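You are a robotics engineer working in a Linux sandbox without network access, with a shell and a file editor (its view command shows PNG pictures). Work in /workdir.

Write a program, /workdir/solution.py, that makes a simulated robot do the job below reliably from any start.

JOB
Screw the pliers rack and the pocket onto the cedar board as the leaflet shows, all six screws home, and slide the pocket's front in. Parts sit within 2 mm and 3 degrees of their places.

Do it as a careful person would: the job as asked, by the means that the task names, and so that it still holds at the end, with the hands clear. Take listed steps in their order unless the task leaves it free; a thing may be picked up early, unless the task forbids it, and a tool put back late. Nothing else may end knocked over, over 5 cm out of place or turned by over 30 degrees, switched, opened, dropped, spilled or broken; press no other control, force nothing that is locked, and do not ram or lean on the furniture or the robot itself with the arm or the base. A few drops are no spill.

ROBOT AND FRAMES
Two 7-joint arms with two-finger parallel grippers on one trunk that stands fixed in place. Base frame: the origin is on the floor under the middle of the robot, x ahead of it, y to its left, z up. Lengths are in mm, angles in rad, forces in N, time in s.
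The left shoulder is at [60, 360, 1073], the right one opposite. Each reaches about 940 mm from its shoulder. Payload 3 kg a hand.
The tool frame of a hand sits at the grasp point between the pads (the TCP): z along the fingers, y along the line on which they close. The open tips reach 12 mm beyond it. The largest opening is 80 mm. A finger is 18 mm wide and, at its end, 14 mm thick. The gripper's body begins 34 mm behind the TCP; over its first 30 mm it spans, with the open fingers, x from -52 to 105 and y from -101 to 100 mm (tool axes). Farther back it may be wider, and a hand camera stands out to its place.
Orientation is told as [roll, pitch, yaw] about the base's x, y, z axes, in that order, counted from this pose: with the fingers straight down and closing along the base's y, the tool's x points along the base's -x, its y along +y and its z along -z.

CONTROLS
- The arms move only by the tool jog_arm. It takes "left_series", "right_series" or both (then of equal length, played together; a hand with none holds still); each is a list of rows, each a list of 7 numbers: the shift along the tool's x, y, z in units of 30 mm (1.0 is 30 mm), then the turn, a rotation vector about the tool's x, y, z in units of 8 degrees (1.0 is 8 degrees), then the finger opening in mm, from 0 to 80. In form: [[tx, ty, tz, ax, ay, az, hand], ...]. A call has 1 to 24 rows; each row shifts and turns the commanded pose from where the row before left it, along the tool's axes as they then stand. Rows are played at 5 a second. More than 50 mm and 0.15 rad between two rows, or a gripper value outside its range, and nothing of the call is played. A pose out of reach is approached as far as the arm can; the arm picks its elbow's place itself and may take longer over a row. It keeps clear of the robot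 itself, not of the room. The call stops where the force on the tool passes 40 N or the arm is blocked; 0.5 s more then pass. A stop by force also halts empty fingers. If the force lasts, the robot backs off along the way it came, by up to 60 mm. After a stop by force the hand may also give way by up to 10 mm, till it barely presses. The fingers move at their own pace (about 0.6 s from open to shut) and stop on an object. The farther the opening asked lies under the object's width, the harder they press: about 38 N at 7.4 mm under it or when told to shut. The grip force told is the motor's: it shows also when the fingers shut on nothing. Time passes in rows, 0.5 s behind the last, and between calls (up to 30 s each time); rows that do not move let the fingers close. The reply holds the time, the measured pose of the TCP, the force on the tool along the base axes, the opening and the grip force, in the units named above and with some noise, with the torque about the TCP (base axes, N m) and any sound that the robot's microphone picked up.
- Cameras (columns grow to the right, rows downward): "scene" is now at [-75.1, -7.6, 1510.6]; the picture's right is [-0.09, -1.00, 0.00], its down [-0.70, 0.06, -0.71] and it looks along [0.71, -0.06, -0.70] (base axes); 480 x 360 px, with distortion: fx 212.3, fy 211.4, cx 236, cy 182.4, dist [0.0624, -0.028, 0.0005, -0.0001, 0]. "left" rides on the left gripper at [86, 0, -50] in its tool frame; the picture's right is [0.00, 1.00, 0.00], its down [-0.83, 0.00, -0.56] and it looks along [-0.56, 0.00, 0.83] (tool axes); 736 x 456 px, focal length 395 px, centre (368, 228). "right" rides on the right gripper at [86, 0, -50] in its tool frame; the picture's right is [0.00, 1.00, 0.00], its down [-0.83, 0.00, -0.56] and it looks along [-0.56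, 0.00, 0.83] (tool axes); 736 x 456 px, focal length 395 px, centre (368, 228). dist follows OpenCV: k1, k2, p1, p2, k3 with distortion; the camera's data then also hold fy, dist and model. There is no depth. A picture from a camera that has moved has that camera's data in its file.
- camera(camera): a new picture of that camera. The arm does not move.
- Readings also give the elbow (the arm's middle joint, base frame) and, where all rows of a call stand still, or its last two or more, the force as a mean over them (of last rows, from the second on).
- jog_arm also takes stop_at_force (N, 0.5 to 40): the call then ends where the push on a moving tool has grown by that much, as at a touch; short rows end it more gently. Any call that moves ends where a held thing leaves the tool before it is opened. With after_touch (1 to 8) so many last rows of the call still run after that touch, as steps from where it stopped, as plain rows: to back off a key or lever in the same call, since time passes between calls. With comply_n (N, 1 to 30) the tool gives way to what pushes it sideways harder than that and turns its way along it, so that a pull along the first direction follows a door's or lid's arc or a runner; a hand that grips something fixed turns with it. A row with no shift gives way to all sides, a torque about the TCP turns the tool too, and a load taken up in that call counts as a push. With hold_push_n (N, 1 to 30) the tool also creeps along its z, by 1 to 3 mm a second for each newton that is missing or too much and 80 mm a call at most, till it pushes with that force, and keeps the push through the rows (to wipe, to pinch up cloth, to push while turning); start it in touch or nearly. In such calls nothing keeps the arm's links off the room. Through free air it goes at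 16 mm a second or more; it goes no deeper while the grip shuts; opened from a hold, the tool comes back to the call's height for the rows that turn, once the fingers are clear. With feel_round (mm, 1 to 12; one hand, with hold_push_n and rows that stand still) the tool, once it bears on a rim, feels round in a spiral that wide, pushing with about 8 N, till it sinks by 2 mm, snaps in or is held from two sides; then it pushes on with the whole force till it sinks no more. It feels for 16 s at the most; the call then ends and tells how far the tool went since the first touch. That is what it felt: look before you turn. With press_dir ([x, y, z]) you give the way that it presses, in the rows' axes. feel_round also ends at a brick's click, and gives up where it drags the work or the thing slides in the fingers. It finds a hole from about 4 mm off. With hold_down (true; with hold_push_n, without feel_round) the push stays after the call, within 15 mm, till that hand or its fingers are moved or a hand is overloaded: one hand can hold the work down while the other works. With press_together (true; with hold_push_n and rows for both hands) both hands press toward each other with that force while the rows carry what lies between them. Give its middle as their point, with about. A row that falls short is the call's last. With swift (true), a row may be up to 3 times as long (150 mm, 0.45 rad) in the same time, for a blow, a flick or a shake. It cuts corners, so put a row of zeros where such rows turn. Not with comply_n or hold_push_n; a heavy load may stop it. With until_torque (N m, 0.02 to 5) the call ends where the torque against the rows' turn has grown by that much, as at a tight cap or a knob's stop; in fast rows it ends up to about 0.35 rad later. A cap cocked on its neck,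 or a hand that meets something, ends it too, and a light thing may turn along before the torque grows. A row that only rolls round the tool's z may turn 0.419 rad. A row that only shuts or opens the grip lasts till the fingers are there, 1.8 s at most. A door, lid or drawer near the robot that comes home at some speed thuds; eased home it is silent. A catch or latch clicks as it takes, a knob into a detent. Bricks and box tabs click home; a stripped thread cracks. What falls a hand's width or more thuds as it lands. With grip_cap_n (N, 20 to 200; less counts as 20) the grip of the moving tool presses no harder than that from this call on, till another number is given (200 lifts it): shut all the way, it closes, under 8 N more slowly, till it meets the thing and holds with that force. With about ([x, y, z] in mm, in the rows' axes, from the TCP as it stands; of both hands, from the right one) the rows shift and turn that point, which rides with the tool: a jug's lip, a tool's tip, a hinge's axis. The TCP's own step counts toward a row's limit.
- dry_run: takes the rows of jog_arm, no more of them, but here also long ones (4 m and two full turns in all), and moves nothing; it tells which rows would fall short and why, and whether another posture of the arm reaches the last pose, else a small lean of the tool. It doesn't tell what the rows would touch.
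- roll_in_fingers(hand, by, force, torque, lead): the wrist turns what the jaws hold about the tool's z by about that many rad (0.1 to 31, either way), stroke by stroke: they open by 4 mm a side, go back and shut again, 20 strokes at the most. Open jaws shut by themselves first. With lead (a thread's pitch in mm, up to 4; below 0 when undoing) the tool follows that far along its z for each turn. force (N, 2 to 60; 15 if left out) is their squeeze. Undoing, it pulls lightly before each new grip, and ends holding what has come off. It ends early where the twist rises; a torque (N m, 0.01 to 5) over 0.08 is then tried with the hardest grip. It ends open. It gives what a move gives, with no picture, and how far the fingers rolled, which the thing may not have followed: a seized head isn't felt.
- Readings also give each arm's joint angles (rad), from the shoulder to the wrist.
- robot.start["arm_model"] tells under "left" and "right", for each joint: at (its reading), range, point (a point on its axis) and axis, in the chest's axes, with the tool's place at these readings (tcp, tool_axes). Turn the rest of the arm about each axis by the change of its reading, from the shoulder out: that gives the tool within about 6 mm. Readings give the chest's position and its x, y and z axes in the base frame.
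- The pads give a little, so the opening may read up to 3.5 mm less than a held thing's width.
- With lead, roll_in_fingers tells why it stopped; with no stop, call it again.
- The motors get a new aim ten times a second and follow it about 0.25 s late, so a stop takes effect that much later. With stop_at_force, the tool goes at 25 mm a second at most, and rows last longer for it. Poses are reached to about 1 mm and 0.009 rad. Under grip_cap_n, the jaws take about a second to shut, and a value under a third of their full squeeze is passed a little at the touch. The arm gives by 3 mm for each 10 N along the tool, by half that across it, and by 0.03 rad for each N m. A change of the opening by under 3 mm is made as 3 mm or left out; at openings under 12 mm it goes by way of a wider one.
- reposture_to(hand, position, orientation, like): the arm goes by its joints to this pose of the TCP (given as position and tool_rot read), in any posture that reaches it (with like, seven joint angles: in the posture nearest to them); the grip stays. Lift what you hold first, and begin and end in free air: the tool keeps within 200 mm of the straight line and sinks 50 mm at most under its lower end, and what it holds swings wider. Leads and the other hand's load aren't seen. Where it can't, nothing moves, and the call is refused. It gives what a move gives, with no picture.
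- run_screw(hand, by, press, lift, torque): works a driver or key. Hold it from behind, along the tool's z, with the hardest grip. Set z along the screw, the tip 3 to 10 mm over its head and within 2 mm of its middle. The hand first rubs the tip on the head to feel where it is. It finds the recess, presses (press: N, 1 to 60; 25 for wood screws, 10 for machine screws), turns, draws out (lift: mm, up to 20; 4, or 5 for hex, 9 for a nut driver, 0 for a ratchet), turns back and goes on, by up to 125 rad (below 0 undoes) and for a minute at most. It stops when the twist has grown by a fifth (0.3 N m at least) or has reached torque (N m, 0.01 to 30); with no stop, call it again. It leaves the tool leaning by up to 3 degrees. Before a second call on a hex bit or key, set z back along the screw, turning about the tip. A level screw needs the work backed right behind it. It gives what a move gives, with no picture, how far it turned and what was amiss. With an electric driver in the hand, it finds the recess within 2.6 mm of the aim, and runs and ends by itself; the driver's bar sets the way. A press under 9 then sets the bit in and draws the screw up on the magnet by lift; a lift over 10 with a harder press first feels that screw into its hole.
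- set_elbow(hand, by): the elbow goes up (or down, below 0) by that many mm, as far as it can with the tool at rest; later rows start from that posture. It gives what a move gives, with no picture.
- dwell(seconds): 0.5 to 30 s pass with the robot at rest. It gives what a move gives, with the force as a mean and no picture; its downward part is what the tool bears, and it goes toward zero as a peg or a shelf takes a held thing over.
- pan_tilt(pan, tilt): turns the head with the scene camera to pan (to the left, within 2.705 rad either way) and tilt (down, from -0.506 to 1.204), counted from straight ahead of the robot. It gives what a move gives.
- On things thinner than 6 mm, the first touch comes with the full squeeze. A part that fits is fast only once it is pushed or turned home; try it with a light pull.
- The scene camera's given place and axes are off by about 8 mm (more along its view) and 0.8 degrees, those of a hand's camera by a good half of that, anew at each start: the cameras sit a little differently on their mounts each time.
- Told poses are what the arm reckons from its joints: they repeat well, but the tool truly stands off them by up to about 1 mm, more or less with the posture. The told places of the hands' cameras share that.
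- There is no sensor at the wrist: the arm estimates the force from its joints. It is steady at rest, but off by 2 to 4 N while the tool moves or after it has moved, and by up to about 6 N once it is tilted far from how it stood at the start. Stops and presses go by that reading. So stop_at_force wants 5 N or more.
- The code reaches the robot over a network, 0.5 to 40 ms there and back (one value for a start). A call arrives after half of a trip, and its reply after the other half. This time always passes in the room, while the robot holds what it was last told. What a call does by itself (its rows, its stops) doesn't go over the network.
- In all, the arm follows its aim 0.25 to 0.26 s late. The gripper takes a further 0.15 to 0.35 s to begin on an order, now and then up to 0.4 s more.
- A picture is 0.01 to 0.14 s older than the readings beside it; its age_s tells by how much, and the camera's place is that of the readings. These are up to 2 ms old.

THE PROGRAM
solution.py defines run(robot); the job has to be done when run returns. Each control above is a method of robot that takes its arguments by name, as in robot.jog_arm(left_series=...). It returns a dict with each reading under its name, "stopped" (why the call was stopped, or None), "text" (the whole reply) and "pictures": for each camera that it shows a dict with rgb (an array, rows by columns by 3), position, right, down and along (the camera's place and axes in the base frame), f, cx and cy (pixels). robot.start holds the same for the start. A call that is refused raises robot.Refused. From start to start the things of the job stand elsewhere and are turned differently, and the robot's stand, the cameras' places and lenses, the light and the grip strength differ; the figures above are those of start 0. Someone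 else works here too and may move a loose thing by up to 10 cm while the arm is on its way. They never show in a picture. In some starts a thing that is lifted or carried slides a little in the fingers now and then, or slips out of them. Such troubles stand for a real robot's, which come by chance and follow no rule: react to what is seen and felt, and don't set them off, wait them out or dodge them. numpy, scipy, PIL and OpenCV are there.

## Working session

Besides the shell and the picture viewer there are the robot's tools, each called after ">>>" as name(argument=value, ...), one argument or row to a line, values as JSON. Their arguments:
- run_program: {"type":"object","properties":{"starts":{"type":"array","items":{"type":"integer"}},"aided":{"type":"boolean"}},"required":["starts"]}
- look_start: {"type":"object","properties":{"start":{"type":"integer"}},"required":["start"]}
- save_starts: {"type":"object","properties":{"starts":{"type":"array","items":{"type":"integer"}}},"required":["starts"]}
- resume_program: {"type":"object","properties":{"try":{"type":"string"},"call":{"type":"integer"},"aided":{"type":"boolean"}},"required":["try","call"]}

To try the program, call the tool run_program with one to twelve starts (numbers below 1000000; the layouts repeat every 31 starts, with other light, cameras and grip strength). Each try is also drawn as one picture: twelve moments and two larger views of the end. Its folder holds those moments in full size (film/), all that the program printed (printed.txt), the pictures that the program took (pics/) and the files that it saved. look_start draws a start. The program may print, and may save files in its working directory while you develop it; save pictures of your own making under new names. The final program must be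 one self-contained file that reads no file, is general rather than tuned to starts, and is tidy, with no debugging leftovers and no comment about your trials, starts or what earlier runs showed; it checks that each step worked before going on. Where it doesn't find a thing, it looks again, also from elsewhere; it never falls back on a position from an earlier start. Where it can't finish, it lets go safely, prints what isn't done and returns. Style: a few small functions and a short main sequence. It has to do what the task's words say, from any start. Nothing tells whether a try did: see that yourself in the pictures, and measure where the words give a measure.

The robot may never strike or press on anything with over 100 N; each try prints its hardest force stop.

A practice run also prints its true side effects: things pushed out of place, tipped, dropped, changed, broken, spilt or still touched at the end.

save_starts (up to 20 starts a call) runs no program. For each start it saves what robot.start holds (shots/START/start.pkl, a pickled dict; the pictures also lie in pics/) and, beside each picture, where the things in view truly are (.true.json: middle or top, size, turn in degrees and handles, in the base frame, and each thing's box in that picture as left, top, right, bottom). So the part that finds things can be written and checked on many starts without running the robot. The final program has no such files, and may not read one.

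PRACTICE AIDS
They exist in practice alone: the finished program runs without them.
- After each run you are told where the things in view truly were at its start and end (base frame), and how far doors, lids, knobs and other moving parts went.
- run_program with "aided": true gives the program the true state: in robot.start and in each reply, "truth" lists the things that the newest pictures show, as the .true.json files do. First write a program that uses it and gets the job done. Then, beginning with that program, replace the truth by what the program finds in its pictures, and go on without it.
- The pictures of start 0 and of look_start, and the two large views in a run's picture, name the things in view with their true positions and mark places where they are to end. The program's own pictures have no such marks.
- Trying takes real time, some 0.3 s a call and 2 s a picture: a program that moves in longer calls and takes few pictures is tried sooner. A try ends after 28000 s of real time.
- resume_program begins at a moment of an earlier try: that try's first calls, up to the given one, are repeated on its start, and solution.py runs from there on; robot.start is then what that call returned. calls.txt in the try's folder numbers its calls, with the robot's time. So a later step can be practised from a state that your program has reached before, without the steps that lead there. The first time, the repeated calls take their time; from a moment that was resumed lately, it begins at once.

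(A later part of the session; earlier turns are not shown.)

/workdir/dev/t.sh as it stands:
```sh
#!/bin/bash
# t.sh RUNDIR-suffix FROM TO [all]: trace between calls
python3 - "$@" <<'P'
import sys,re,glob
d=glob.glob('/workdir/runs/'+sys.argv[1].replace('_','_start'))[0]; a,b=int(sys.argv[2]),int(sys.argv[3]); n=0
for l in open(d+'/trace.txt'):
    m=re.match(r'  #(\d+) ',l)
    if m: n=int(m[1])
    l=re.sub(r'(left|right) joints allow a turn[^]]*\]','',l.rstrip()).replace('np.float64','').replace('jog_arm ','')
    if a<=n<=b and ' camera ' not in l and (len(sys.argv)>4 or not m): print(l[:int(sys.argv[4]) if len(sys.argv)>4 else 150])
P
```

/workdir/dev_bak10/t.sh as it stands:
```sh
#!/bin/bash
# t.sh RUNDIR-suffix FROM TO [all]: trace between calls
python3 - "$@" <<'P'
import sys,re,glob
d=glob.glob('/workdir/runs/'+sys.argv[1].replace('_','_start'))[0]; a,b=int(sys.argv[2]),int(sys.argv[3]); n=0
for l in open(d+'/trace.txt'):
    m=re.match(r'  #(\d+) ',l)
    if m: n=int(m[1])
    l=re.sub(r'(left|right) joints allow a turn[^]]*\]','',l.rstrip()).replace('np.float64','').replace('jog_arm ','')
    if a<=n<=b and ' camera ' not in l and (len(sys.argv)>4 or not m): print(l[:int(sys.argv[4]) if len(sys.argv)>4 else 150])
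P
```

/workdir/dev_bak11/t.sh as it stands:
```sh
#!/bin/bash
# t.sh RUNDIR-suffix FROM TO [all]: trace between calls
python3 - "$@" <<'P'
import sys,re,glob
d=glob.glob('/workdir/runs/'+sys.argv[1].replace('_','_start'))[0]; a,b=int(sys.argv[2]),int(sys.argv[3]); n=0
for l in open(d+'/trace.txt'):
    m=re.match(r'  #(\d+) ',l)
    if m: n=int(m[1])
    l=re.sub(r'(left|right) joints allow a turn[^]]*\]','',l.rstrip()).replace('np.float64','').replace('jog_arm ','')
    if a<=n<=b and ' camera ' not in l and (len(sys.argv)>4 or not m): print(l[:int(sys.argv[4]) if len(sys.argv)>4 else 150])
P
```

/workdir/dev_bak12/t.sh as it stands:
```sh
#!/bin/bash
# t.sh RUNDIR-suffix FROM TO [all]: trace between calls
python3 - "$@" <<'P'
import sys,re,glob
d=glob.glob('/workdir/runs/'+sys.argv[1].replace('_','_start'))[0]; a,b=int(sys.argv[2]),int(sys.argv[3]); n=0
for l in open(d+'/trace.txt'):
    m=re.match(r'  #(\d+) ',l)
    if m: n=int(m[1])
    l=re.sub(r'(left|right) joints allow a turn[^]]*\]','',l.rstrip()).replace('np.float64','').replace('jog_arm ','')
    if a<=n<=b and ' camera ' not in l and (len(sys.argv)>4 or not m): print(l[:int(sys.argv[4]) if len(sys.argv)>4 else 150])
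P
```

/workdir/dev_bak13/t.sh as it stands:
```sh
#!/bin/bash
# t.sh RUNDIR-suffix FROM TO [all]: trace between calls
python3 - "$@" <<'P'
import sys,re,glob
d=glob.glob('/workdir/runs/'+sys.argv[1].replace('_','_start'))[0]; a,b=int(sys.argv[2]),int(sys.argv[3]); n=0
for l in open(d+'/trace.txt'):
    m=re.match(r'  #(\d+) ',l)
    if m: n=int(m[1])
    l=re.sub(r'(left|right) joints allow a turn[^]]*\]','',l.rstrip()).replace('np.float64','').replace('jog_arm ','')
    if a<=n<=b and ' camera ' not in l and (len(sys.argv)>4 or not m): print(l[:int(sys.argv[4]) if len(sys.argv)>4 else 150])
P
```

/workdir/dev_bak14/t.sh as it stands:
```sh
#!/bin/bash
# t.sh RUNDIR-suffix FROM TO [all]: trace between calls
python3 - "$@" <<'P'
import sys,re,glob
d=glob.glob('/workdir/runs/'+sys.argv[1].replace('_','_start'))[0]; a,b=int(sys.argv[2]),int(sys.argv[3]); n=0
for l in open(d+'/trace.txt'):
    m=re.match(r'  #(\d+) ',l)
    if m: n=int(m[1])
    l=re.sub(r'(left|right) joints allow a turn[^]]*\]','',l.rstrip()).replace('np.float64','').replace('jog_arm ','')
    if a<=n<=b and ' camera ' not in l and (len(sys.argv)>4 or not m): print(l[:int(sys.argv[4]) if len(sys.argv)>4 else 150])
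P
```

View /workdir/pics/m.png

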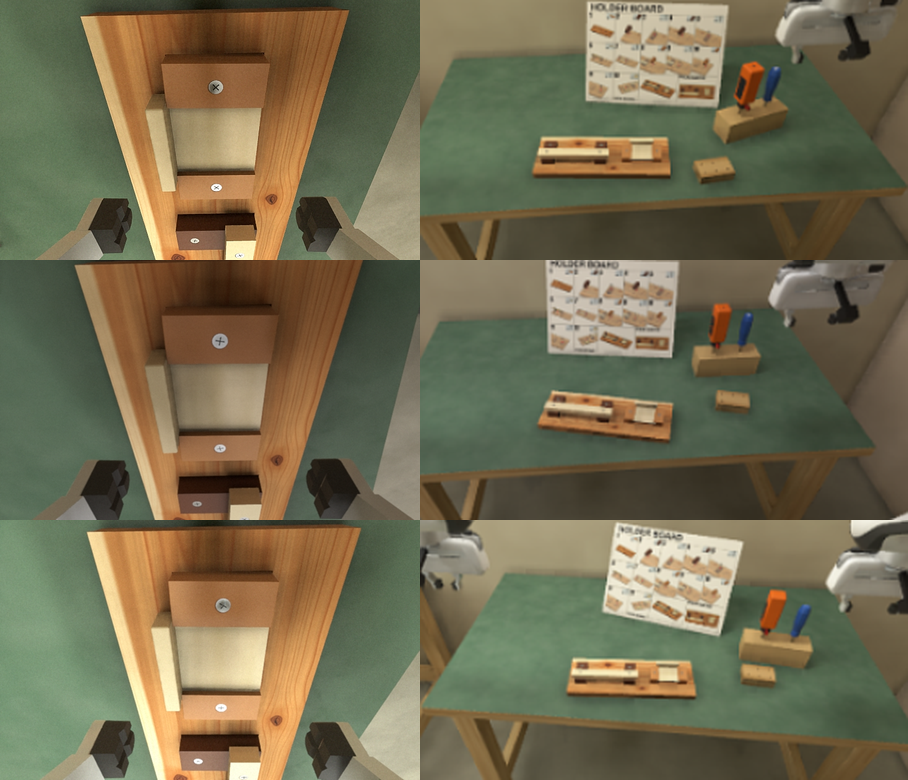

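```bash
cd /workdir; dev/t.sh 087_250 49 75 260
```

```text
confirm board [775.5, 50.3, 740.3, -84.54] [0.42 0.   0.97 0.85]
  #50 {'left': 12, 'right': 12} t=87.8 | [707.1, 194.3, 920.5] [-0.002, 0.0, 0.099] F[-0.5, 2.0, -0.1] T[-0.22, -0.18, 0.2] o0.0 g25.4 J[0.4, 0.5, -0.2, 1.7, 0.1, 0.9, 0.3] | [733.0, -66.2, 921.8] [0.002, -0.002, 0.094] F[-0.1, 0.7, -0.4] T[0.16, 0.0, -0.08] o
  #51 {'left': 7, 'right': 7} t=89.7 | [708.3, 193.8, 790.7] [-0.002, 0.002, 0.099] F[-1.2, 0.9, 0.4] T[-0.08, -0.33, 0.14] o0.0 g26.1 J[0.4, 0.8, -0.2, 1.7, 0.2, 0.7, 0.2] | [732.4, -67.0, 790.6] [0.002, -0.002, 0.094] F[-0.1, 1.0, 2.1] T[0.17, 0.04, -0.01] o
  #52 {'left': 5, 'right': 5} t=91.2 | [707.6, 194.8, 773.2] [-0.002, 0.002, 0.091] F[-0.1, -0.6, 0.3] T[0.08, -0.16, 0.21] o0.0 g25.5 J[0.4, 0.8, -0.2, 1.7, 0.2, 0.7, 0.2] | [732.9, -66.5, 773.0] [0.002, -0.002, 0.094] F[-0.8, 0.1, 1.8] T[0.1, -0.16, -0.13] o
  #53 {'left': 4, 'right': 4, 'hold_push_n': 10} t=92.2 | [707.7, 194.4, 771.2] [-0.002, 0.001, 0.091] F[-0.4, 0.3, 1.1] T[-0.05, -0.2, 0.27] o8.6 g0.1 J[0.4, 0.8, -0.2, 1.7, 0.2, 0.7, 0.2] | [733.0, -66.4, 771.5] [0.002, -0.002, 0.094] F[-0.5, 0.2, 2.0] T[0.1
PRINT Trying to get ready: stopped in row 3 (left hand): the force on the tool passed its limit at 40 N (the readings are from after the stop).
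STATE 53
=== STEP get ready
  #54 {'left': 3} t=93.7 | [707.6, 194.5, 771.2] [-0.002, 0.001, 0.091] F[-0.6, 0.3, 1.0] T[-0.04, -0.23, 0.28] o18.6 g0.1 J[0.4, 0.8, -0.2, 1.7, 0.2, 0.7, 0.2]  stops so far: 1, the hardest at 40 N
  #55 {'left': 8} t=95.8 | [707.8, 194.3, 869.6] [-0.002, 0.001, 0.091] F[-0.3, 0.5, -1.2] T[-0.04, -0.1, 0.0] o18.6 g0.0 J[0.4, 0.6, -0.2, 1.7, 0.2, 0.8, 0.2]  stops so far: 1, the hardest at 40 N
  #56 {'right': 3} t=97.3 | [733.1, -66.3, 771.6] [0.002, -0.002, 0.094] F[0.0, 0.0, 2.2] T[0.23, -0.03, -0.17] o10.0 g0.0 J[0.3, 1.0, 0.1, 1.3, -0.1, 0.8, 0.4]  stops so far: 1, the hardest at 40 N
  #57 {'right': 8} t=99.4 | [733.0, -66.4, 870.4] [0.002, -0.002, 0.094] F[0.5, -0.4, -0.6] T[0.4, 0.08, -0.28] o10.0 g0.1 J[0.3, 0.8, 0.1, 1.4, -0.1, 1.0, 0.4]  stops so far: 1, the hardest at 40 N
  #58 {'left': 9, 'right': 9} t=101.7 | [559.5, 139.9, 1080.4] [0.005, 0.003, 0.0] F[0.5, 0.0, 0.4] T[-0.16, -0.06, 0.11] o18.6 g0.0 J[0.6, -0.0, -0.2, 2.1, -0.0, 1.1, 0.4] | [559.4, -140.3, 1079.8] [0.002, 0.0, -0.002] F[-0.4, 0.7, 0.3] T[-0.03, -0.11, -0.2] 
confirm board [775.4, 50.1, 741.2, -84.54] [0.93 0.   0.95 0.84]
confirm tool block [940.6, -298.2, 740.0, -77.11] [2.87 0.01 0.95 0.51]
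confirm screw stand [677.6, -255.9, 740.0, -111.74] [2.47 0.01 1.   0.73]
confirm pocket front [736.2, 445.8, 740.0, -39.94] [0.93 0.   0.91 0.93]
confirm spacer [628.2, 380.8, 740.0, 14.1] [0.54 0.   0.98 0.89]
confirm spacer [636.0, 307.8, 740.0, -9.13] [0.53 0.   0.96 0.9 ]
confirm grooved block [880.6, 386.6, 740.0, 155.36] [0.98 0.   0.89 0.94]
confirm grooved block [840.0, 293.3, 740.0, 163.03] [1.03 0.   0.87 0.95]
lane [775.4, 50.1, 740.0, -84.54, 0.0, 0.0] [670.0, 40.0, 740.0, -86.0, 0.0, 0.0] 21.39625824428947
  #61 {'right': 11} t=105.2 | [601.5, -449.5, 1080.4] [-0.006, 0.0, 0.004] F[-0.6, -0.3, 0.8] T[0.28, 0.05, -0.12] o10.0 g0.0 J[0.0, -0.0, -0.2, 2.0, -0.0, 1.1, -0.2]  stops so far: 1, the hardest at 40 N
  #62 {'left': 8} t=107.3 | [675.7, 44.2, 974.9] [-0.004, -0.003, 0.096] F[-0.4, 0.3, -0.5] T[-0.04, -0.07, 0.08] o18.6 g0.1 J[0.6, 0.5, -0.1, 1.6, 0.1, 1.0, 0.5]  stops so far: 1, the hardest at 40 N
confirm board [775.5, 50.6, 739.8, -84.54] [0.18 0.   0.97 0.84]
  #64 {'left': 12, 'right': 12} t=110.7 | [707.4, 194.2, 920.4] [-0.005, -0.003, 0.096] F[-0.3, -0.4, -1.7] T[0.04, -0.05, 0.15] o0.0 g27.4 J[0.4, 0.5, -0.2, 1.7, 0.1, 0.9, 0.3] | [731.6, -65.5, 921.6] [0.002, 0.005, 0.094] F[0.0, -0.1, 0.2] T[0.24, 0.04, -0.0
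  #65 {'left': 7, 'right': 7} t=112.6 | [706.9, 195.2, 790.5] [0.006, 0.005, 0.096] F[0.5, 0.4, -0.2] T[-0.17, -0.09, 0.13] o0.0 g27.1 J[0.4, 0.8, -0.2, 1.7, 0.2, 0.7, 0.2] | [733.5, -67.2, 791.1] [0.002, -0.004, 0.094] F[-0.3, -0.6, 1.4] T[0.17, 0.0, -0.21] o
  #66 {'left': 5, 'right': 5} t=114.1 | [707.6, 194.6, 773.3] [-0.003, -0.002, 0.096] F[-0.4, -0.7, 0.3] T[-0.03, -0.19, 0.18] o0.0 g27.1 J[0.4, 0.8, -0.1, 1.7, 0.2, 0.7, 0.2] | [732.2, -66.1, 772.7] [0.002, -0.004, 0.094] F[-0.2, 0.1, 0.8] T[0.11, 0.07, -0.14
  #67 {'left': 4, 'right': 4, 'hold_push_n': 10} t=115.4 | [707.5, 194.6, 771.3] [-0.003, -0.002, 0.096] F[-4.5, 0.7, 9.9] T[-0.05, -0.1, 0.17] o0.0 g27.5 J[0.4, 0.8, -0.1, 1.7, 0.2, 0.6, 0.2] | [732.3, -66.0, 771.3] [0.002, -0.004, 0.094] F[-3.6, -1.6, 9.9] T
  #68 {'left': 11, 'right': 11, 'hold_push_n': 10} t=118.1 | [608.8, 186.0, 771.2] [-0.003, -0.003, 0.072] F[4.4, 0.7, 10.3] T[-0.02, -0.12, 0.04] o0.0 g27.4 J[0.4, 0.6, -0.1, 2.1, 0.2, 0.5, 0.3] | [626.6, -75.6, 771.1] [0.0, -0.008, 0.075] F[4.0, 0.0, 9.8] T[
  #69 {'left': 5, 'right': 5} t=119.7 | [606.0, 186.3, 885.7] [0.0, 0.004, 0.072] F[0.2, 0.0, -1.5] T[0.0, -0.12, 0.08] o0.0 g27.2 J[0.5, 0.3, -0.2, 2.1, 0.1, 0.7, 0.3] | [623.8, -75.9, 884.6] [0.0, -0.003, 0.075] F[0.8, 0.6, 0.8] T[0.06, 0.13, -0.09] o0.0 g27
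  #70 {'right': 14} t=123.0 | [599.9, -449.7, 1081.5] [0.0, 0.0, 0.0] F[0.2, 0.5, 1.0] T[0.01, 0.04, -0.18] o0.0 g27.9 J[0.0, -0.0, -0.2, 2.1, -0.0, 1.1, -0.2]  stops so far: 1, the hardest at 40 N
  #71 {'left': 8} t=125.1 | [568.5, 37.6, 974.6] [-0.002, -0.005, 0.064] F[-1.8, -0.2, -0.9] T[0.02, -0.21, 0.01] o0.0 g27.5 J[0.7, 0.3, -0.1, 2.0, 0.0, 0.9, 0.6]  stops so far: 1, the hardest at 40 N
confirm board [672.5, 40.3, 740.3, -85.84] [0.38 0.   0.96 0.85]
STATE 72
=== STEP place the left spacer
  #73 {'left': 13} t=129.4 | [627.9, 384.7, 860.4] [0.0, 0.197, 0.242] F[0.0, 0.0, 0.5] T[-0.05, -0.2, 0.09] o0.0 g27.0 J[0.2, 0.5, -0.3, 2.0, 0.2, 0.9, 0.0]  stops so far: 1, the hardest at 40 N
confirm spacer [627.9, 381.4, 740.0, 13.92] [0.65 0.   0.94 0.51]
marks spacer [[4.0, 1.7]] [[0.0, 0.0]]
  #75 {'left': 7} t=131.4 | [637.4, 312.4, 860.8] [0.002, 0.206, -0.157] F[-0.7, 1.5, 0.2] T[-0.14, -0.15, 0.09] o0.0 g27.7 J[0.3, 0.5, -0.2, 1.9, 0.1, 0.9, -0.1]  stops so far: 1, the hardest at 40 N
```

```bash
cd /workdir; grep -E '^  #5[0-4] ' runs/087_start250/trace.txt | cut -c1-700; grep -n "hold_push_n" dev/p*.py; sed -n 50,56p runs/087_start250/calls.txt | cut -c1-600
```

```text
  #50 jog_arm {'left': 12, 'right': 12} t=87.8 | [707.1, 194.3, 920.5] [-0.002, 0.0, 0.099] F[-0.5, 2.0, -0.1] T[-0.22, -0.18, 0.2] o0.0 g25.4 J[0.4, 0.5, -0.2, 1.7, 0.1, 0.9, 0.3] | [733.0, -66.2, 921.8] [0.002, -0.002, 0.094] F[-0.1, 0.7, -0.4] T[0.16, 0.0, -0.08] o0.0 g27.3 J[0.3, 0.7, 0.1, 1.4, -0.1, 1.0, 0.4] left joints allow a turn about the tool's z of: [4.538, -2.269] right joints allow a turn about the tool's z of: [1.92, -4.363]
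  #51 jog_arm {'left': 7, 'right': 7} t=89.7 | [708.3, 193.8, 790.7] [-0.002, 0.002, 0.099] F[-1.2, 0.9, 0.4] T[-0.08, -0.33, 0.14] o0.0 g26.1 J[0.4, 0.8, -0.2, 1.7, 0.2, 0.7, 0.2] | [732.4, -67.0, 790.6] [0.002, -0.002, 0.094] F[-0.1, 1.0, 2.1] T[0.17, 0.04, -0.01] o0.0 g27.1 J[0.3, 0.9, 0.1, 1.4, -0.1, 0.8, 0.4] left joints allow a turn about the tool's z of: [4.538, -2.269] right joints allow a turn about the tool's z of: [2.094, -4.363]
  #52 jog_arm {'left': 5, 'right': 5} t=91.2 | [707.6, 194.8, 773.2] [-0.002, 0.002, 0.091] F[-0.1, -0.6, 0.3] T[0.08, -0.16, 0.21] o0.0 g25.5 J[0.4, 0.8, -0.2, 1.7, 0.2, 0.7, 0.2] | [732.9, -66.5, 773.0] [0.002, -0.002, 0.094] F[-0.8, 0.1, 1.8] T[0.1, -0.16, -0.13] o0.0 g26.8 J[0.3, 1.0, 0.1, 1.3, -0.1, 0.8, 0.4] left joints allow a turn about the tool's z of: [4.538, -2.269] right joints allow a turn about the tool's z of: [1.92, -4.363]
  #53 jog_arm {'left': 4, 'right': 4, 'hold_push_n': 10} t=92.2 | [707.7, 194.4, 771.2] [-0.002, 0.001, 0.091] F[-0.4, 0.3, 1.1] T[-0.05, -0.2, 0.27] o8.6 g0.1 J[0.4, 0.8, -0.2, 1.7, 0.2, 0.7, 0.2] | [733.0, -66.4, 771.5] [0.002, -0.002, 0.094] F[-0.5, 0.2, 2.0] T[0.19, -0.12, -0.21] o0.0 g27.6 J[0.3, 1.0, 0.1, 1.3, -0.1, 0.8, 0.4] left joints allow a turn about the tool's z of: [4.538, -2.269] right joints allow a turn about the tool's z of: [1.92, -4.363] stops so far: 1, the hardest at 40 N stopped in row 3 (left hand): the force on the tool passed its limit at 40 N (the readings are from after the stop); the commanded pose is now the measured one
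  #54 jog_arm {'left': 3} t=93.7 | [707.6, 194.5, 771.2] [-0.002, 0.001, 0.091] F[-0.6, 0.3, 1.0] T[-0.04, -0.23, 0.28] o18.6 g0.1 J[0.4, 0.8, -0.2, 1.7, 0.2, 0.7, 0.2] left joints allow a turn about the tool's z of: [4.538, -2.269] stops so far: 1, the hardest at 40 N
dev/p2.py:127:        return self.jog(self.rows(poses), hold_push_n=force, press_dir=(-self.pose[2, :3]).tolist(), **options)
dev/p4.py:158:    arm.move(shift @ arm.pose, pace=pace, hold_push_n=force, press_dir=(-arm.pose[2, :3]).tolist())
dev/p4.py:379:    move_both(bench, [[arm.pose] * 3 for arm in bench.arms], hold_push_n=10)
dev/p4.py:382:    move_both(bench, [[step.pose @ touch for step in steps] for touch in pressed], 22, hold_push_n=10)
50 87.8 s jog_arm
51 89.7 s jog_arm
52 91.2 s jog_arm
53 92.2 s jog_arm
54 93.7 s jog_arm
55 95.8 s jog_arm
56 97.3 s jog_arm
```

```bash
cd /workdir; cat dev/p2.py
```

```text
# ---------------------------------------------------------------- arms

class Arm:
    """An arm with its gripper and hand camera."""

    def __init__(self, robot, side):
        self.robot, self.side, self.sign = robot, side, 1 if side == 'left' else -1
        self.shoulder = np.array([60.0, 360.0 * self.sign, 1073.0])
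        self.rest = hand_at((600, 450 * self.sign, 1080))
        self.grip, self.mount, self.calibrated = 80.0, nominal_mount(), False
        self.note(robot.start)
        self.easy_joints = list(self.joints)
        self.table_colour = table_colour(robot.start['pictures'][side])

    def note(self, reply):
        roll, pitch, yaw = reply[f'{self.side}_tool_rot']
        self.pose = frame(*reply[f'{self.side}_position'], yaw, pitch, roll) @ DOWN
        self.opening, self.squeeze = reply[f'{self.side}_opening'], reply[f'{self.side}_finger_force']
        self.push, self.joints = reply[f'{self.side}_wrist_force'][2], reply[f'{self.side}_joint angles']
        return reply

    @property
    def height(self):
        return self.pose[2, 3]

    def holds(self, thing):
        return self.squeeze > 10 and abs(self.opening - thing.width + 0.5) < 3.5

    def bearing(self, point):
        return np.arctan2(*(point[:2] - self.shoulder[:2])[::-1])

    def facing(self, thing, turn=QUARTER):
        """Of the two yaws at that turn to a thing's length, the one nearer to the arm's direction."""
        ahead = self.bearing(thing.middle)
        return ahead + wrap(2 * (yaw_of(thing.pose) + turn - ahead)) / 2

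    def twist(self, pose):
        """The hand's yaw against the arm's direction, as the wrist has to wind it."""
        middle = -0.79 * self.sign
        return middle + wrap(yaw_of(pose) - self.bearing(pose[:3, 3]) - middle)

    def slack(self, pose):
        """How far (mm) the pose lies within the arm's reach."""
        flange = apply(inv(pose), self.shoulder) + (0, 0, 207)
        wound = abs(self.twist(pose) + 0.79 * self.sign)
        return min(716 - np.hypot(norm(flange[:2]) - 88, flange[2]), 200 * (2.7 - wound))

    def way(self, start, goal, count):
        """Poses from start to goal, the wrist turning the way round that it can."""
        ends = [[*pose[:3, 3], self.twist(pose) + self.bearing(pose[:3, 3]),
                 *Rotation.from_matrix((pose @ DOWN)[:3, :3]).as_euler('xyz')[1::-1]] for pose in (start, goal)]
        return [frame(*numbers) @ DOWN for numbers in np.linspace(*ends, count + 1)[1:]]

    def steps(self, start, goal, pace):
        angle = sum(apart(a, b)[1] for a, b in itertools.pairwise([start, *self.way(start, goal, 4)]))
        return 1 + int(max(apart(start, goal)[0] / pace, angle / min(0.13, pace / 100)))

    def rows(self, poses):
        changes = [inv(a) @ b for a, b in itertools.pairwise([self.pose, *poses])]
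        return [[*(change[:3, 3] / 30).tolist(), *(Rotation.from_matrix(change[:3, :3]).as_rotvec(True) / 8).tolist(),
                 float(self.grip)] for change in changes]

    def jog(self, rows, **options):
        """Plays rows; gives why they were stopped, if they were."""
        for first in range(0, len(rows), 24):
            reply = self.note(self.robot.jog_arm(**{f'{self.side}_series': rows[first:first + 24]}, **options))
            if reply['stopped']:
                return reply['stopped']
        return None

    def probe(self, *goals, pace=40.0, **options):
        """Goes through these poses, pace mm a row, and comes to rest; gives why it was stopped, if it was."""
        poses = [self.pose]
        for goal in goals:
            poses += self.way(poses[-1], goal, self.steps(poses[-1], goal, pace))
        return self.jog(self.rows(poses[1:] + poses[-1:]), **options)

    def move(self, *goals, **options):
        stopped = self.probe(*goals, **options)
        require(not stopped, str(stopped).split(';')[0])

    def travel(self, goal, height, pace=40.0):
        """Goes to a pose at no less than that height on the way."""
        over = [raised(pose, max(0, height - pose[2, 3])) for pose in (self.pose, goal)]
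        self.move(*over, goal, pace=pace)
        if apart(self.pose, goal)[0] > 3:
            self.move(goal)
        require(apart(self.pose, goal)[0] < 6, f'the {self.side} hand does not get to its place')

    def settle(self, goal, points, within):
        """Comes to a pose until these points (tool frame) lie that near their places, seen from above."""
        aim = goal
        for _ in range(8):
            self.move(raised(aim, 4), aim, pace=12 if aim is goal else 4)
            require(self.push < 8, f'the {self.side} hand bears on something')
            misses = apply(goal, points) - apply(self.pose, points)
            log('   settle', misses.mean(0).round(2), np.ptp(misses[:, :2], axis=0).max().round(2))
            if norm(misses[:, :2], axis=1).max() < within:
                return
            askew = np.ptp(misses[:, :2], axis=0).max() > 1.5 * within
            aim = self.way(goal, self.pose, 3)[0] if askew else frame(*0.7 * misses.mean(0)) @ self.pose
            within += 0.03
        require(np.abs(misses).max() < 2.5, f'the {self.side} hand does not settle at its place')

    @property
    def wound_up(self):
        return abs(self.joints[0]) > 1.6 or abs(self.joints[2]) > 0.9

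    def retire(self):
        """Takes the hand aside and, if the elbow has wandered, gives the arm an easy posture again where it can."""
        if apart(self.pose, self.rest)[0] > 10:
            self.travel(self.rest, self.height if self.height > TABLE + 260 else TABLE + 130)
        if self.wound_up:
            with contextlib.suppress(self.robot.Refused):
                self.note(self.robot.reposture_to(hand=self.side, position=self.rest[:3, 3].tolist(),
                                                  orientation=[0, 0, 0], like=self.easy_joints))

        self.grip = opening
        self.jog(self.rows([self.pose] * (3 + int(abs(opening - self.opening) / 25))))

    def press(self, force, rows=3, shift=(0, 0, 0), **options):
        """Pushes straight down with that force, the hand shifting that much at the start."""
        poses = [frame(*np.multiply(shift, min(1, row / 2))) @ self.pose for row in range(1, rows + 1)]
        return self.jog(self.rows(poses), hold_push_n=force, press_dir=(-self.pose[2, :3]).tolist(), **options)

    def look(self, things):
        picture = self.robot.camera(camera=self.side)['pictures'][self.side]
        self.pose = self.pose.copy()
        self.pose[:3, :3] = told_turn(picture)
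        return View(picture, self, things)

    def sight(self, target, distance, yaw, tilt=0.0):
        """A pose in reach from which the camera looks at target."""
        for more, lean in itertools.product((0, 50, 100, 200), np.arange(tilt, tilt + 0.5, 0.05)):
            pose = hand_at((0, 0, 0), yaw, lean)
            pose[:3, 3] = target - apply(pose @ self.mount, [0, 0, distance + more])
            if self.slack(pose) > 8 and pose[2, 3] > TABLE + 75:
                return pose
        raise Setback(f'the {self.side} camera cannot be brought to look there')
```

```bash
cd /workdir; cat dev/p4.py
```

```text
# ---------------------------------------------------------------- handling the parts

def grips(shape, tilt):
    """Ways to hold a part: the tool's pose in the part's frame, and the width between the pads."""
    near = frame(-20 if tilt else 0, 0, 4 * tilt) @ hand_at((0, 0, 0), 0, tilt)
    if shape is FRONT:
        return [(frame(28, 0, 19.5, yaw) @ near, 10) for yaw in (QUARTER, -QUARTER)] + \
               [(hand_at((28, 0, 18), yaw, tilt), 65) for yaw in (0, np.pi)]
    return [(frame(0, 0, min(18, shape.size[2] + 1), yaw) @ near, shape.size[1]) for yaw in (0, np.pi)]


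def finger_room(bench, part, hand, width):
    """The free room beside the part where the fingers of that hand pose go."""
    pads = apply(hand, [(x, side * width / 2, 6) for x in (-10, 0, 10) for side in (-1, 1)])
    higher = [thing for thing in bench.things if thing is not part and thing.top > hand[2, 3] - 13.5]
    return min(thing.distance(pads).min() for thing in higher)


def choose_grip(bench, part, goals=None):
    """The handiest upright grip for taking the part to one of the goals; with none, a leaning one will do."""
    arm, options = bench.left, []
    for tilt in [0] if goals else np.arange(0, 0.56, 0.05):
        for (grip, width), goal in itertools.product(grips(part.shape, tilt), goals or [part.pose]):
            hands = [part.pose @ grip, goal @ grip]
            room = finger_room(bench, part, hands[0], width)
            if min(map(arm.slack, hands)) > 0 and room > 19:
                cost = 5 * tilt + sum(abs(arm.twist(hand)) for hand in hands) + (room < 24) + (width > 60)
                options.append((cost, grip, width, goal))
    return min(options, key=lambda option: option[0])[1:] if options else None


def check_hold(bench, arm, view):
    """Measures whether and how the part has slid in the fingers; False if the view does not show it there."""
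    part = bench.held(arm)
    require(arm.holds(part), f'the {part.shape.name} has slipped out of the fingers')
    across, *sliding = ('y', 'x', 'z', 'pitch') if part.width > 10 else ('x', 'y', 'z', 'roll')
    start = part.pose @ inv(part.bias)
    still = fit(view, part, 0, [across], start=start)[1]
    pose, match = best_of(fit(view, part, reach, sliding, ANYHOW, start) for reach in (3, 7, 14))
    log('hold', part.shape.name, desc(inv(start) @ pose), round(still, 2), round(match, 2))
    if match > max(0.5, still + 0.15):
        part.put(pose @ part.bias, arm)
    return max(still, match) > 0.45


def grasp(bench, arm, part, grip, width):
    """Comes down on a part from just above, grips it and measures how it lies in the fingers."""
    hand = part.pose @ grip
    arm.settle(raised(hand, 25), [(20, 0, 0), (-20, 0, 0)], 0.8)
    arm.move(raised(hand, 6), pace=8)
    arm.move(hand, pace=2, stop_at_force=15)
    arm.set_grip(0)
    require(abs(arm.opening - width + 0.5) < 3, f'the fingers have not closed on the {part.shape.name}')
    view = arm.look(bench.things)
    seen, match = fit(view, part, 4, ('x', 'y', 'z'), LEVEL)
    log('grasp', desc(inv(part.pose) @ seen), desc(inv(arm.pose @ inv(grip)) @ seen), round(match, 2))
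    insist(match > 0.4, part)
    part.take(arm, width, seen, view.camera[:3, 2])


def pick(bench, arm, part, grip, width):
    """Takes a part after a last look at it, and lifts it."""
    arm.grip = min(80.0, width + 2 * np.clip(finger_room(bench, part, part.pose @ grip, width) - 18, 3.5, 12))
    arm.travel(raised(part.pose @ grip, 45), CARRY)
    view = arm.look(bench.things)
    insist(confirm(view, part, 8) and ends_match(view, part) > 0.55, part)
    grasp(bench, arm, part, grip, width)
    arm.move(raised(arm.pose, 40), pace=10)
    require(arm.holds(part), f'the {part.shape.name} has slipped out of the fingers')


def let_go(bench, arm, carrier=None):
    """Opens the fingers a little and lifts the hand off its part."""
    part = bench.held(arm)
    part.put(part.pose, carrier)
    arm.set_grip(min(80.0, part.width + 9))
    arm.move(raised(arm.pose, 50), pace=15)


def lower(bench, arm, goal):
    """Sets the held part down at goal with a light push; gives how far above it the part has stayed."""
    part = bench.held(arm)
    hand = goal @ inv(part.local)
    arm.probe(raised(hand, 0.5), pace=2, stop_at_force=20)
    arm.press(7)
    return arm.height - hand[2, 3]


def free_spot(bench, part, lane):
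    """The nearest pose on the table where the held part lies clear of everything and is easy to take again."""
    arm, others = bench.left, [thing for thing in bench.things if thing.carrier is None] + list(lane)
    spots = [frame(x, y, TABLE, turn + yaw_of(part.pose) - yaw_of(arm.pose))
             for x in range(540, 860, 20) for y in range(-100, 700, 20)
             for turn in ((0, -0.8, -QUARTER) if part.kind is BAR else (0,))]
    for room in (36, 26, 20):
        for spot in sorted(spots, key=lambda spot: apart(spot, part.pose)[0]):
            parked = Thing(part.shape, spot)
            if (arm.slack(hand_at(parked.middle)) > 2 * room - 32 and arm.slack(spot @ inv(part.local)) > 8
                    and bench.table.margin(parked.points).min() > room - 12
                    and all(parked.gap(other) > room for other in others)):
                return spot
    raise Setback(f'there is no free spot for the {part.shape.name}')


def put_down(bench, arm, lane=()):
    """Lays the held part on a free spot off the board's lane; the right hand lays the front back on the blocks."""
    part, carrier = bench.held(bench.use(arm)), None if arm is bench.left else bench.board
    spot = carrier.pose @ ON_BLOCKS if carrier else free_spot(bench, part, lane)
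    log('put down', part.shape.name, desc(spot))
    arm.travel(raised(spot @ inv(part.local), 40), CARRY, 25)
    seen = check_hold(bench, arm, arm.look(bench.things))
    if seen:
        arm.probe(raised(spot @ inv(part.local), 6), pace=10)
    flat = abs(lower(bench, arm, spot)) < 6
    let_go(bench, arm)
    part.put(spot, carrier)
    insist(seen and flat, part)


def in_the_way(thing, lane, room):
    gaps = [thing.gap(passing) for passing in lane]
    return gaps[-1] < room or min(gaps) < min(room, gaps[0] - 2)


def way_out(bench, part):
    """The shortest shift that takes a part to where the fingers get at it."""
    start = part.pose
    others = [thing for thing in bench.things if thing is not part and thing.top > start[2, 3] + 4]
    for length, angle in itertools.product((20, 35, 50, 70, 100), np.arange(16) * np.pi / 8):
        shift = -length * np.array([np.cos(angle), np.sin(angle), 0])
        lane = [Thing(part.shape, frame(*share * shift) @ start) for share in np.linspace(0, 1, 8)]
        if bench.table.margin(lane[-1].points).min() > 10 and not any(in_the_way(thing, lane, 8) for thing in others):
            part.put(frame(*0.75 * shift) @ start)
            free = choose_grip(bench, part)
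            part.put(start)
            if free:
                return frame(*shift)
    raise Setback(f'the {part.shape.name} cannot be reached')


def touch_down(arm, touch, force):
    """Comes down with shut fingers till their tips bear on something with that force."""
    arm.grip = 0.0
    arm.travel(raised(touch, 20), CARRY + 20)
    arm.probe(touch, pace=5, stop_at_force=10)
    arm.press(force)


def lift_off(arm):
    arm.move(raised(arm.pose, 40))
    arm.grip = 80.0


def draw(arm, shift, force, pace):
    """Moves the fingertips sideways while they keep pushing down, then lifts them."""
    arm.move(shift @ arm.pose, pace=pace, hold_push_n=force, press_dir=(-arm.pose[2, :3]).tolist())
    lift_off(arm)


def slide_clear(bench, part):
    """Draws a part that is hemmed in or too far off into the open, with the fingertips pressed on it."""
    arm, shift, spare = bench.use(bench.left), way_out(bench, part), part.shape.size[0] / 2 - 13
    points = apply(part.pose, [(x, 0, part.shape.face + 15) for x in (0, -spare, spare)])
    touches = [hand_at(point, arm.bearing(point) + np.pi, -tilt)
               for point in points for tilt in np.arange(0, 0.9, 0.05)]
    touch = max(touches, key=lambda touch: min(arm.slack(touch), arm.slack(shift @ touch), 3))
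    log('slide', desc(part.pose), desc(shift), desc(touch), arm.slack(touch))
    touch_down(arm, touch, 7)
    draw(arm, shift, 7, 6)
    arm.retire()
    part.put(shift @ part.pose)
    expect(look_at(bench, part.middle, 230, arm.bearing(part.middle)), part, 14)


def fingertips_on(arm, part, x, y):
    """The upright hand's pose just over that place of a long part's top, with the fingers side by side along it."""
    point = apply(part.pose, (x, y, part.shape.size[2] + 15))
    return hand_at(point, arm.facing(part))


def tip_over(arm, part, side, edge):
    """Rolls a long part toward +y or -y of its frame, with the fingertips on its top that far from its middle."""
    shift = part.pose[:3, 1] * side * part.shape.size[2]
    touch_down(arm, fingertips_on(arm, part, 0, side * (edge + 9)), 6)
    draw(arm, frame(*shift), 5, 1.5)
    part.put(frame(*0.7 * shift) @ part.pose)


def park(bench, part, lane=()):
    if not choose_grip(bench, part):
        slide_clear(bench, part)
    choice = choose_grip(bench, part)
    require(choice, f'the {part.shape.name} cannot be reached')
    pick(bench, bench.use(bench.left), part, *choice[:2])
    put_down(bench, bench.left, lane)


def tipping_pose(bench, part):
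    """The lowest free pose at which the hand, leaning over, has the held part past its balance."""
    arm, others = bench.left, [thing for thing in bench.things if thing.carrier not in bench.arms]
    leaning = hand_at((0, 0, 0), 0, -np.arctan2(*part.shape.size[1:]) - 0.05)
    on_edge = 1 - apply(leaning @ part.local, corners(part.shape.bounds))[:, 2].min()
    around, options = np.vstack([thing.points for thing in others]), []
    for x, y, yaw in itertools.product(range(540, 820, 15), range(100, 700, 15), (-2.1, -1.5, -0.8, 0)):
        spot = frame(x, y, TABLE, yaw)
        ahead, aside, up = apply(inv(spot), around).T
        below_body = up[(abs(ahead - 35) < 65) & (abs(aside) < 110)].max(initial=0)
        hand = raised(spot @ leaning, max(on_edge, below_body + 2 - apply(leaning, GRIPPER_EDGE)[2]))
        if (not np.any((abs(ahead) < 34) & (abs(aside) < part.width / 2 + 24)) and bench.board.distance(spot[:3, 3]) > 0
                and bench.table.margin(spot[:3, 3]) > 45 and min(arm.slack(hand), arm.slack(spot @ DOWN) - 50) > 5):
            options.append((hand[2, 3] + 0.01 * apart(spot, part.pose)[0], hand))
    require(options, f'there is no room to turn the {part.shape.name} over')
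    return min(options, key=lambda option: option[0])[1]


def roll_over(bench, part):
    """Takes a tumbled part by its ends and tips it onto its next face, always the same way round."""
    arm, (length, _, height) = bench.use(bench.left), part.shape.size
    ends = [frame(0, 0, height + 1, yaw) @ hand_at((0, 0, 0), 0, 0.15) for yaw in (QUARTER, -QUARTER)]
    grip = min(ends, key=lambda grip: abs(arm.twist(part.pose @ grip) + 0.79))
    if arm.slack(part.pose @ grip) < 0 or finger_room(bench, part, part.pose @ grip, length) < 24:
        return park(bench, part)
    pick(bench, arm, part, grip, length)
    hand = tipping_pose(bench, part)
    log('tip over', desc(hand))
    arm.travel(raised(hand, 15), CARRY + 10, 25)
    arm.probe(hand, pace=3, stop_at_force=12)
    let_go(bench, arm)
    part.put(frame(*part.middle[:2], TABLE, yaw_of(hand) + QUARTER))
    expect(look_at(bench, part.middle, 230, arm.bearing(part.middle)), part, 24)


def countersunk(view, face):
    """Whether the view shows countersinks in that face of the bar."""
    log('bar holes', [round(hole_radius(view, face @ frame(x)), 1) for x in (-70, 70)])
    return np.mean([hole_radius(view, face @ frame(x)) for x in (-70, 70)]) > 2.8


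def lay_bar_flat(bench, bar):
    """Looks at a bar that has been lost. If it stands on its narrow side, tips it so that its countersinks come up."""
    arm = bench.left
    view = look_at(bench, bar.middle, 240, arm.facing(bar))
    expect(view, bar, 12)
    if bar.shape is BAR:
        bar.known = countersunk(view, raised(bar.pose, 14))
    elif arm.slack(hand_at(bar.middle)) < 5 or any(bar.gap(other) < 16 for other in bench.things if other is not bar):
        park(bench, bar)
    else:
        near = np.sign(apply(inv(bar.pose), view.camera[:3, 3])[1])
        tip_over(arm, bar, -near if countersunk(view, bar.pose @ frame(0, 7 * near, 12, roll=QUARTER)) else near, 2)


def get_to_know(bench, part):
    """Finds out how a part lies, and sets it upright if it has tumbled."""
    for _ in range(8):
        if part.known:
            return
        if part.kind is BAR:
            lay_bar_flat(bench, part)
        elif sights_of(bench.left, part) and not inspect(bench, part):
            roll_over(bench, part)
        elif not part.known:
            park(bench, part)
    require(part.known, f'the {part.shape.name} does not come to lie upright')


def offset(part, place):
    """How far the part's corners lie from that pose: sideways, and up or down."""
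    points = corners(part.shape.bounds)
    gaps = apply(part.pose, points) - apply(place, points)
    return norm(gaps[:, :2], axis=1).max(), np.abs(gaps[:, 2]).max()


def fetch(bench, shape, goal):
    """Takes the handiest loose part of that shape. Gives it, its grip, and the half turn of goal if that is easier."""
    parts = [part for part in bench.loose() if part.kind is shape]
    require(parts, f'no {shape.name} is left on the table')
    for part in parts:
        get_to_know(bench, part)
    goals = [goal, goal @ frame(yaw=np.pi)] if shape is BAR else [goal]
    part = min(parts, key=lambda part: round(abs(wrap(yaw_of(part.pose) - yaw_of(goal))) / np.pi) * 1000
               + norm(part.middle - goal[:3, 3]))
    if not choose_grip(bench, part, goals):
        park(bench, part)
    choice = choose_grip(bench, part, goals)
    require(choice, f'the {shape.name} cannot be taken to its place')
    pick(bench, bench.use(bench.left), part, *choice[:2])
    return part, choice[0], inv(goal) @ choice[2]


def seat(bench, part, place):
    """Sets the held part on its place and lets go; gives how far it is then seen to lie from it."""
    arm, board = bench.left, bench.board
    goal = board.pose @ place
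    arm.settle(raised(goal @ inv(part.local), 6), apply(part.local, corners(part.shape.bounds)[::2]), 0.35)
    proud = lower(bench, arm, goal)
    log('proud', round(proud, 2), offset(part, goal))
    if proud > 1.8 and part.shape in (SPACER, BLOCK):
        arm.press(10, feel_round=2.5)
        log('felt', offset(part, goal))
    let_go(bench, arm)
    view = arm.look(bench.things)
    expect(view, board)
    pose, match = fit(view, part, 6, fine=ANYHOW, start=board.pose @ place)
    part.put(pose)
    insist(match > 0.45 and ends_match(view, part) > 0.55, part)
    log('mounted', part.shape.name, desc(inv(board.pose @ place) @ pose), np.round([*offset(part, board.pose @ place), match], 2))
    return offset(part, board.pose @ place)


def mount(bench, shape, place):
    """Sets a part on its place, which is told in the board's frame, and corrects it till it sits there."""
    arm, board = bench.left, bench.board
    part, grip, turn = fetch(bench, shape, board.pose @ place)
    arm.travel(frame(-10, 30, 40) @ board.pose @ place @ turn @ inv(part.local), CARRY, 25)
    view = arm.look(bench.things)
    require(check_hold(bench, arm, view), f'the {shape.name} is not seen in the fingers')
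    expect(view, board)
    require(arm.slack(board.pose @ place @ turn @ inv(part.local)) > -4, f'the {shape.name} has turned in the fingers')
    for allowed in np.array([0.9, 1.1, 1.3, 1.5]) + {BAR: 0.6, FRONT: 3}.get(shape, 0):
        aside, above = seat(bench, part, place @ turn)
        if aside < allowed and above < 1.7:
            part.put(board.pose @ place, board)
            return
        grasp(bench, arm, part, grip, part.width)
        arm.move(raised(arm.pose, 8), pace=4)
    raise Setback(f'the {shape.name} does not sit in its place')


# ---------------------------------------------------------------- bringing the board within reach

DRIVER_TILT, TIP_CARRY = 0.3, TABLE + 103


def board_slack(bench, pose):
    """How well both hands reach all their work on a board at that pose."""
    block = hand_at(apply(pose, (146, 0, 34)), yaw_of(pose) + QUARTER)
    screw = apply(pose, (-145, 20, TIP_CARRY + DRIVER_GRIP - TABLE))
    entry = hand_at(apply(pose, (106, 100, 45)), yaw_of(pose) + np.pi)
    driving = hand_at(screw, bench.right.bearing(screw), DRIVER_TILT)
    return min(bench.left.slack(block), bench.right.slack(driving), bench.right.slack(entry))


def lane_of(start, goal, bend):
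    """The board on its way to goal; a bend over 1 makes it go more sideways first."""
    turn, shift = wrap(yaw_of(goal) - yaw_of(start)), goal[:2, 3] - start[:2, 3]
    return [Thing(BOARD, frame(*start[:2, 3] + shift * [t ** bend, 1 - (1 - t) ** bend], TABLE,
                               yaw_of(start) + t * turn)) for t in np.linspace(0, 1, 11)]


def plan_lane(bench):
    """The board's way to where both hands reach it, past the stand and the tool block."""
    start, fixed = bench.board.pose, [bench.stand, bench.holder]
    goals = [frame(x, y, TABLE, np.radians(yaw)) for x in range(610, 720, 10) for y in range(-10, 140, 10)
             for yaw in range(-102, -77, 4)]
    rated = [(min(board_slack(bench, goal), 18) - 0.03 * apart(start, goal)[0] - 5 * apart(start, goal)[1], goal)
             for goal in goals if board_slack(bench, goal) > 2
             and bench.table.margin(apply(goal, corners(BOARD.bounds))).min() > 0]
    rated.sort(key=lambda rating: -rating[0])
    for room, (_, goal), bend in itertools.product((16, 5), rated, (1, 1.5, 2, 4)):
        lane = lane_of(start, goal, bend)
        if not any(in_the_way(thing, lane, room) for thing in fixed):
            return lane
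    raise Setback('there is no room for the board within reach of both hands')


def drag(bench, lane):
    """Draws the board along the lane with a fingertip of each hand pressed on it."""
    for tilt in np.arange(0, 0.5, 0.05):
        touches = [hand_at((x, -54, 31), QUARTER, tilt) for x in (-150, 112)]
        if all(arm.slack(raised(lane[0].pose @ touch, 20)) > 4 for arm, touch in zip(bench.arms, touches)):
            break
    for arm in bench.arms:
        arm.grip = 0.0
    for height, pace in [(150, 40), (20, 25), (2, 5)]:
        move_both(bench, [[raised(lane[0].pose @ touch, height)] for touch in touches], pace)
    move_both(bench, [[arm.pose] * 3 for arm in bench.arms], hold_push_n=10)
    pressed = [inv(lane[0].pose) @ arm.pose for arm in bench.arms]
    steps = lane[1:] if apart(lane[0].pose, lane[-1].pose)[0] > 60 else lane[-1:]
    move_both(bench, [[step.pose @ touch for step in steps] for touch in pressed], 22, hold_push_n=10)
    bench.board.put(lane[-1].pose)
    move_both(bench, [[raised(arm.pose, 120)] for arm in bench.arms])


def see_board(bench, lane):
    """Finds the board at the end of the lane, or wherever along it it has stayed."""
    board = bench.board
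    view = look_at(bench, lane[-1].middle, 330, yaw_of(lane[-1].pose) + QUARTER)
    board.put(best_of(fit(view, board, 25, start=step.pose) for step in lane)[0])
    expect(view, board)


def bring_board(bench):
    """Clears a lane and draws the board to where both hands reach all of it; the fingertips may slip on the way."""
    board = bench.board
    for _ in range(3):
        lane = plan_lane(bench)
        log('lane', desc(lane[0].pose), desc(lane[-1].pose), board_slack(bench, lane[-1].pose))
        for part in sorted(bench.loose(), key=lambda part: part.middle[0]):
            if in_the_way(part, lane, 26):
                park(bench, part, lane)
        see_board(bench, lane[:1])
        require(apart(board.pose, lane[0].pose)[0] < 8, 'the board has been moved')
        drag(bench, lane)
        see_board(bench, lane)
        if board_slack(bench, board.pose) > 0.6 * board_slack(bench, lane[-1].pose):
            return
    require(board_slack(bench, board.pose) > 0, 'the board has not come within reach')
```

```bash
cd /workdir; cat dev/final.sh; dev/final.sh; python3 dev/lint.py; wc -l solution.py; grep -n -i -E "log\(|pickle|open\(|debug|TODO|start [0-9]|trial" solution.py | head
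```

```text
#!/bin/bash
# final build: no logging
cd /workdir; cat dev/p1.py dev/p2.py dev/p3.py dev/p4.py dev/p5.py dev/main.py | grep -v '^ *log(' | grep -v '^ *bench.mouth = ' > ${1:-solution.py}
python3 -m py_compile ${1:-solution.py}; python3 -m pyflakes ${1:-solution.py}; wc -l ${1:-solution.py}; grep -n "log(\|mouth = mouth\|desc(" ${1:-solution.py} | grep -v "np.log("
1820 solution.py
unused top set()
unused attrs set()
1820 solution.py
229:    redness = np.log(rgb[..., 0] / rgb[..., 1])
263:        logs = np.log((rgb + 6) / self.arm.table_colour)
443:    red = np.log(view.sample(view.project(points))[..., 0].mean(1) + 10)
513:    smooth = cv2.GaussianBlur(np.log(red + 10), (0, 0), 5)
1521:    red, green, blue = np.moveaxis(np.log((view.image + 6) / view.arm.table_colour), -1, 0)
1554:    return np.mean([np.log(view.sample(view.project(points)) + 10) for view in views], axis=(0, 1, 2))
python3.13: No module named pyflakes
```

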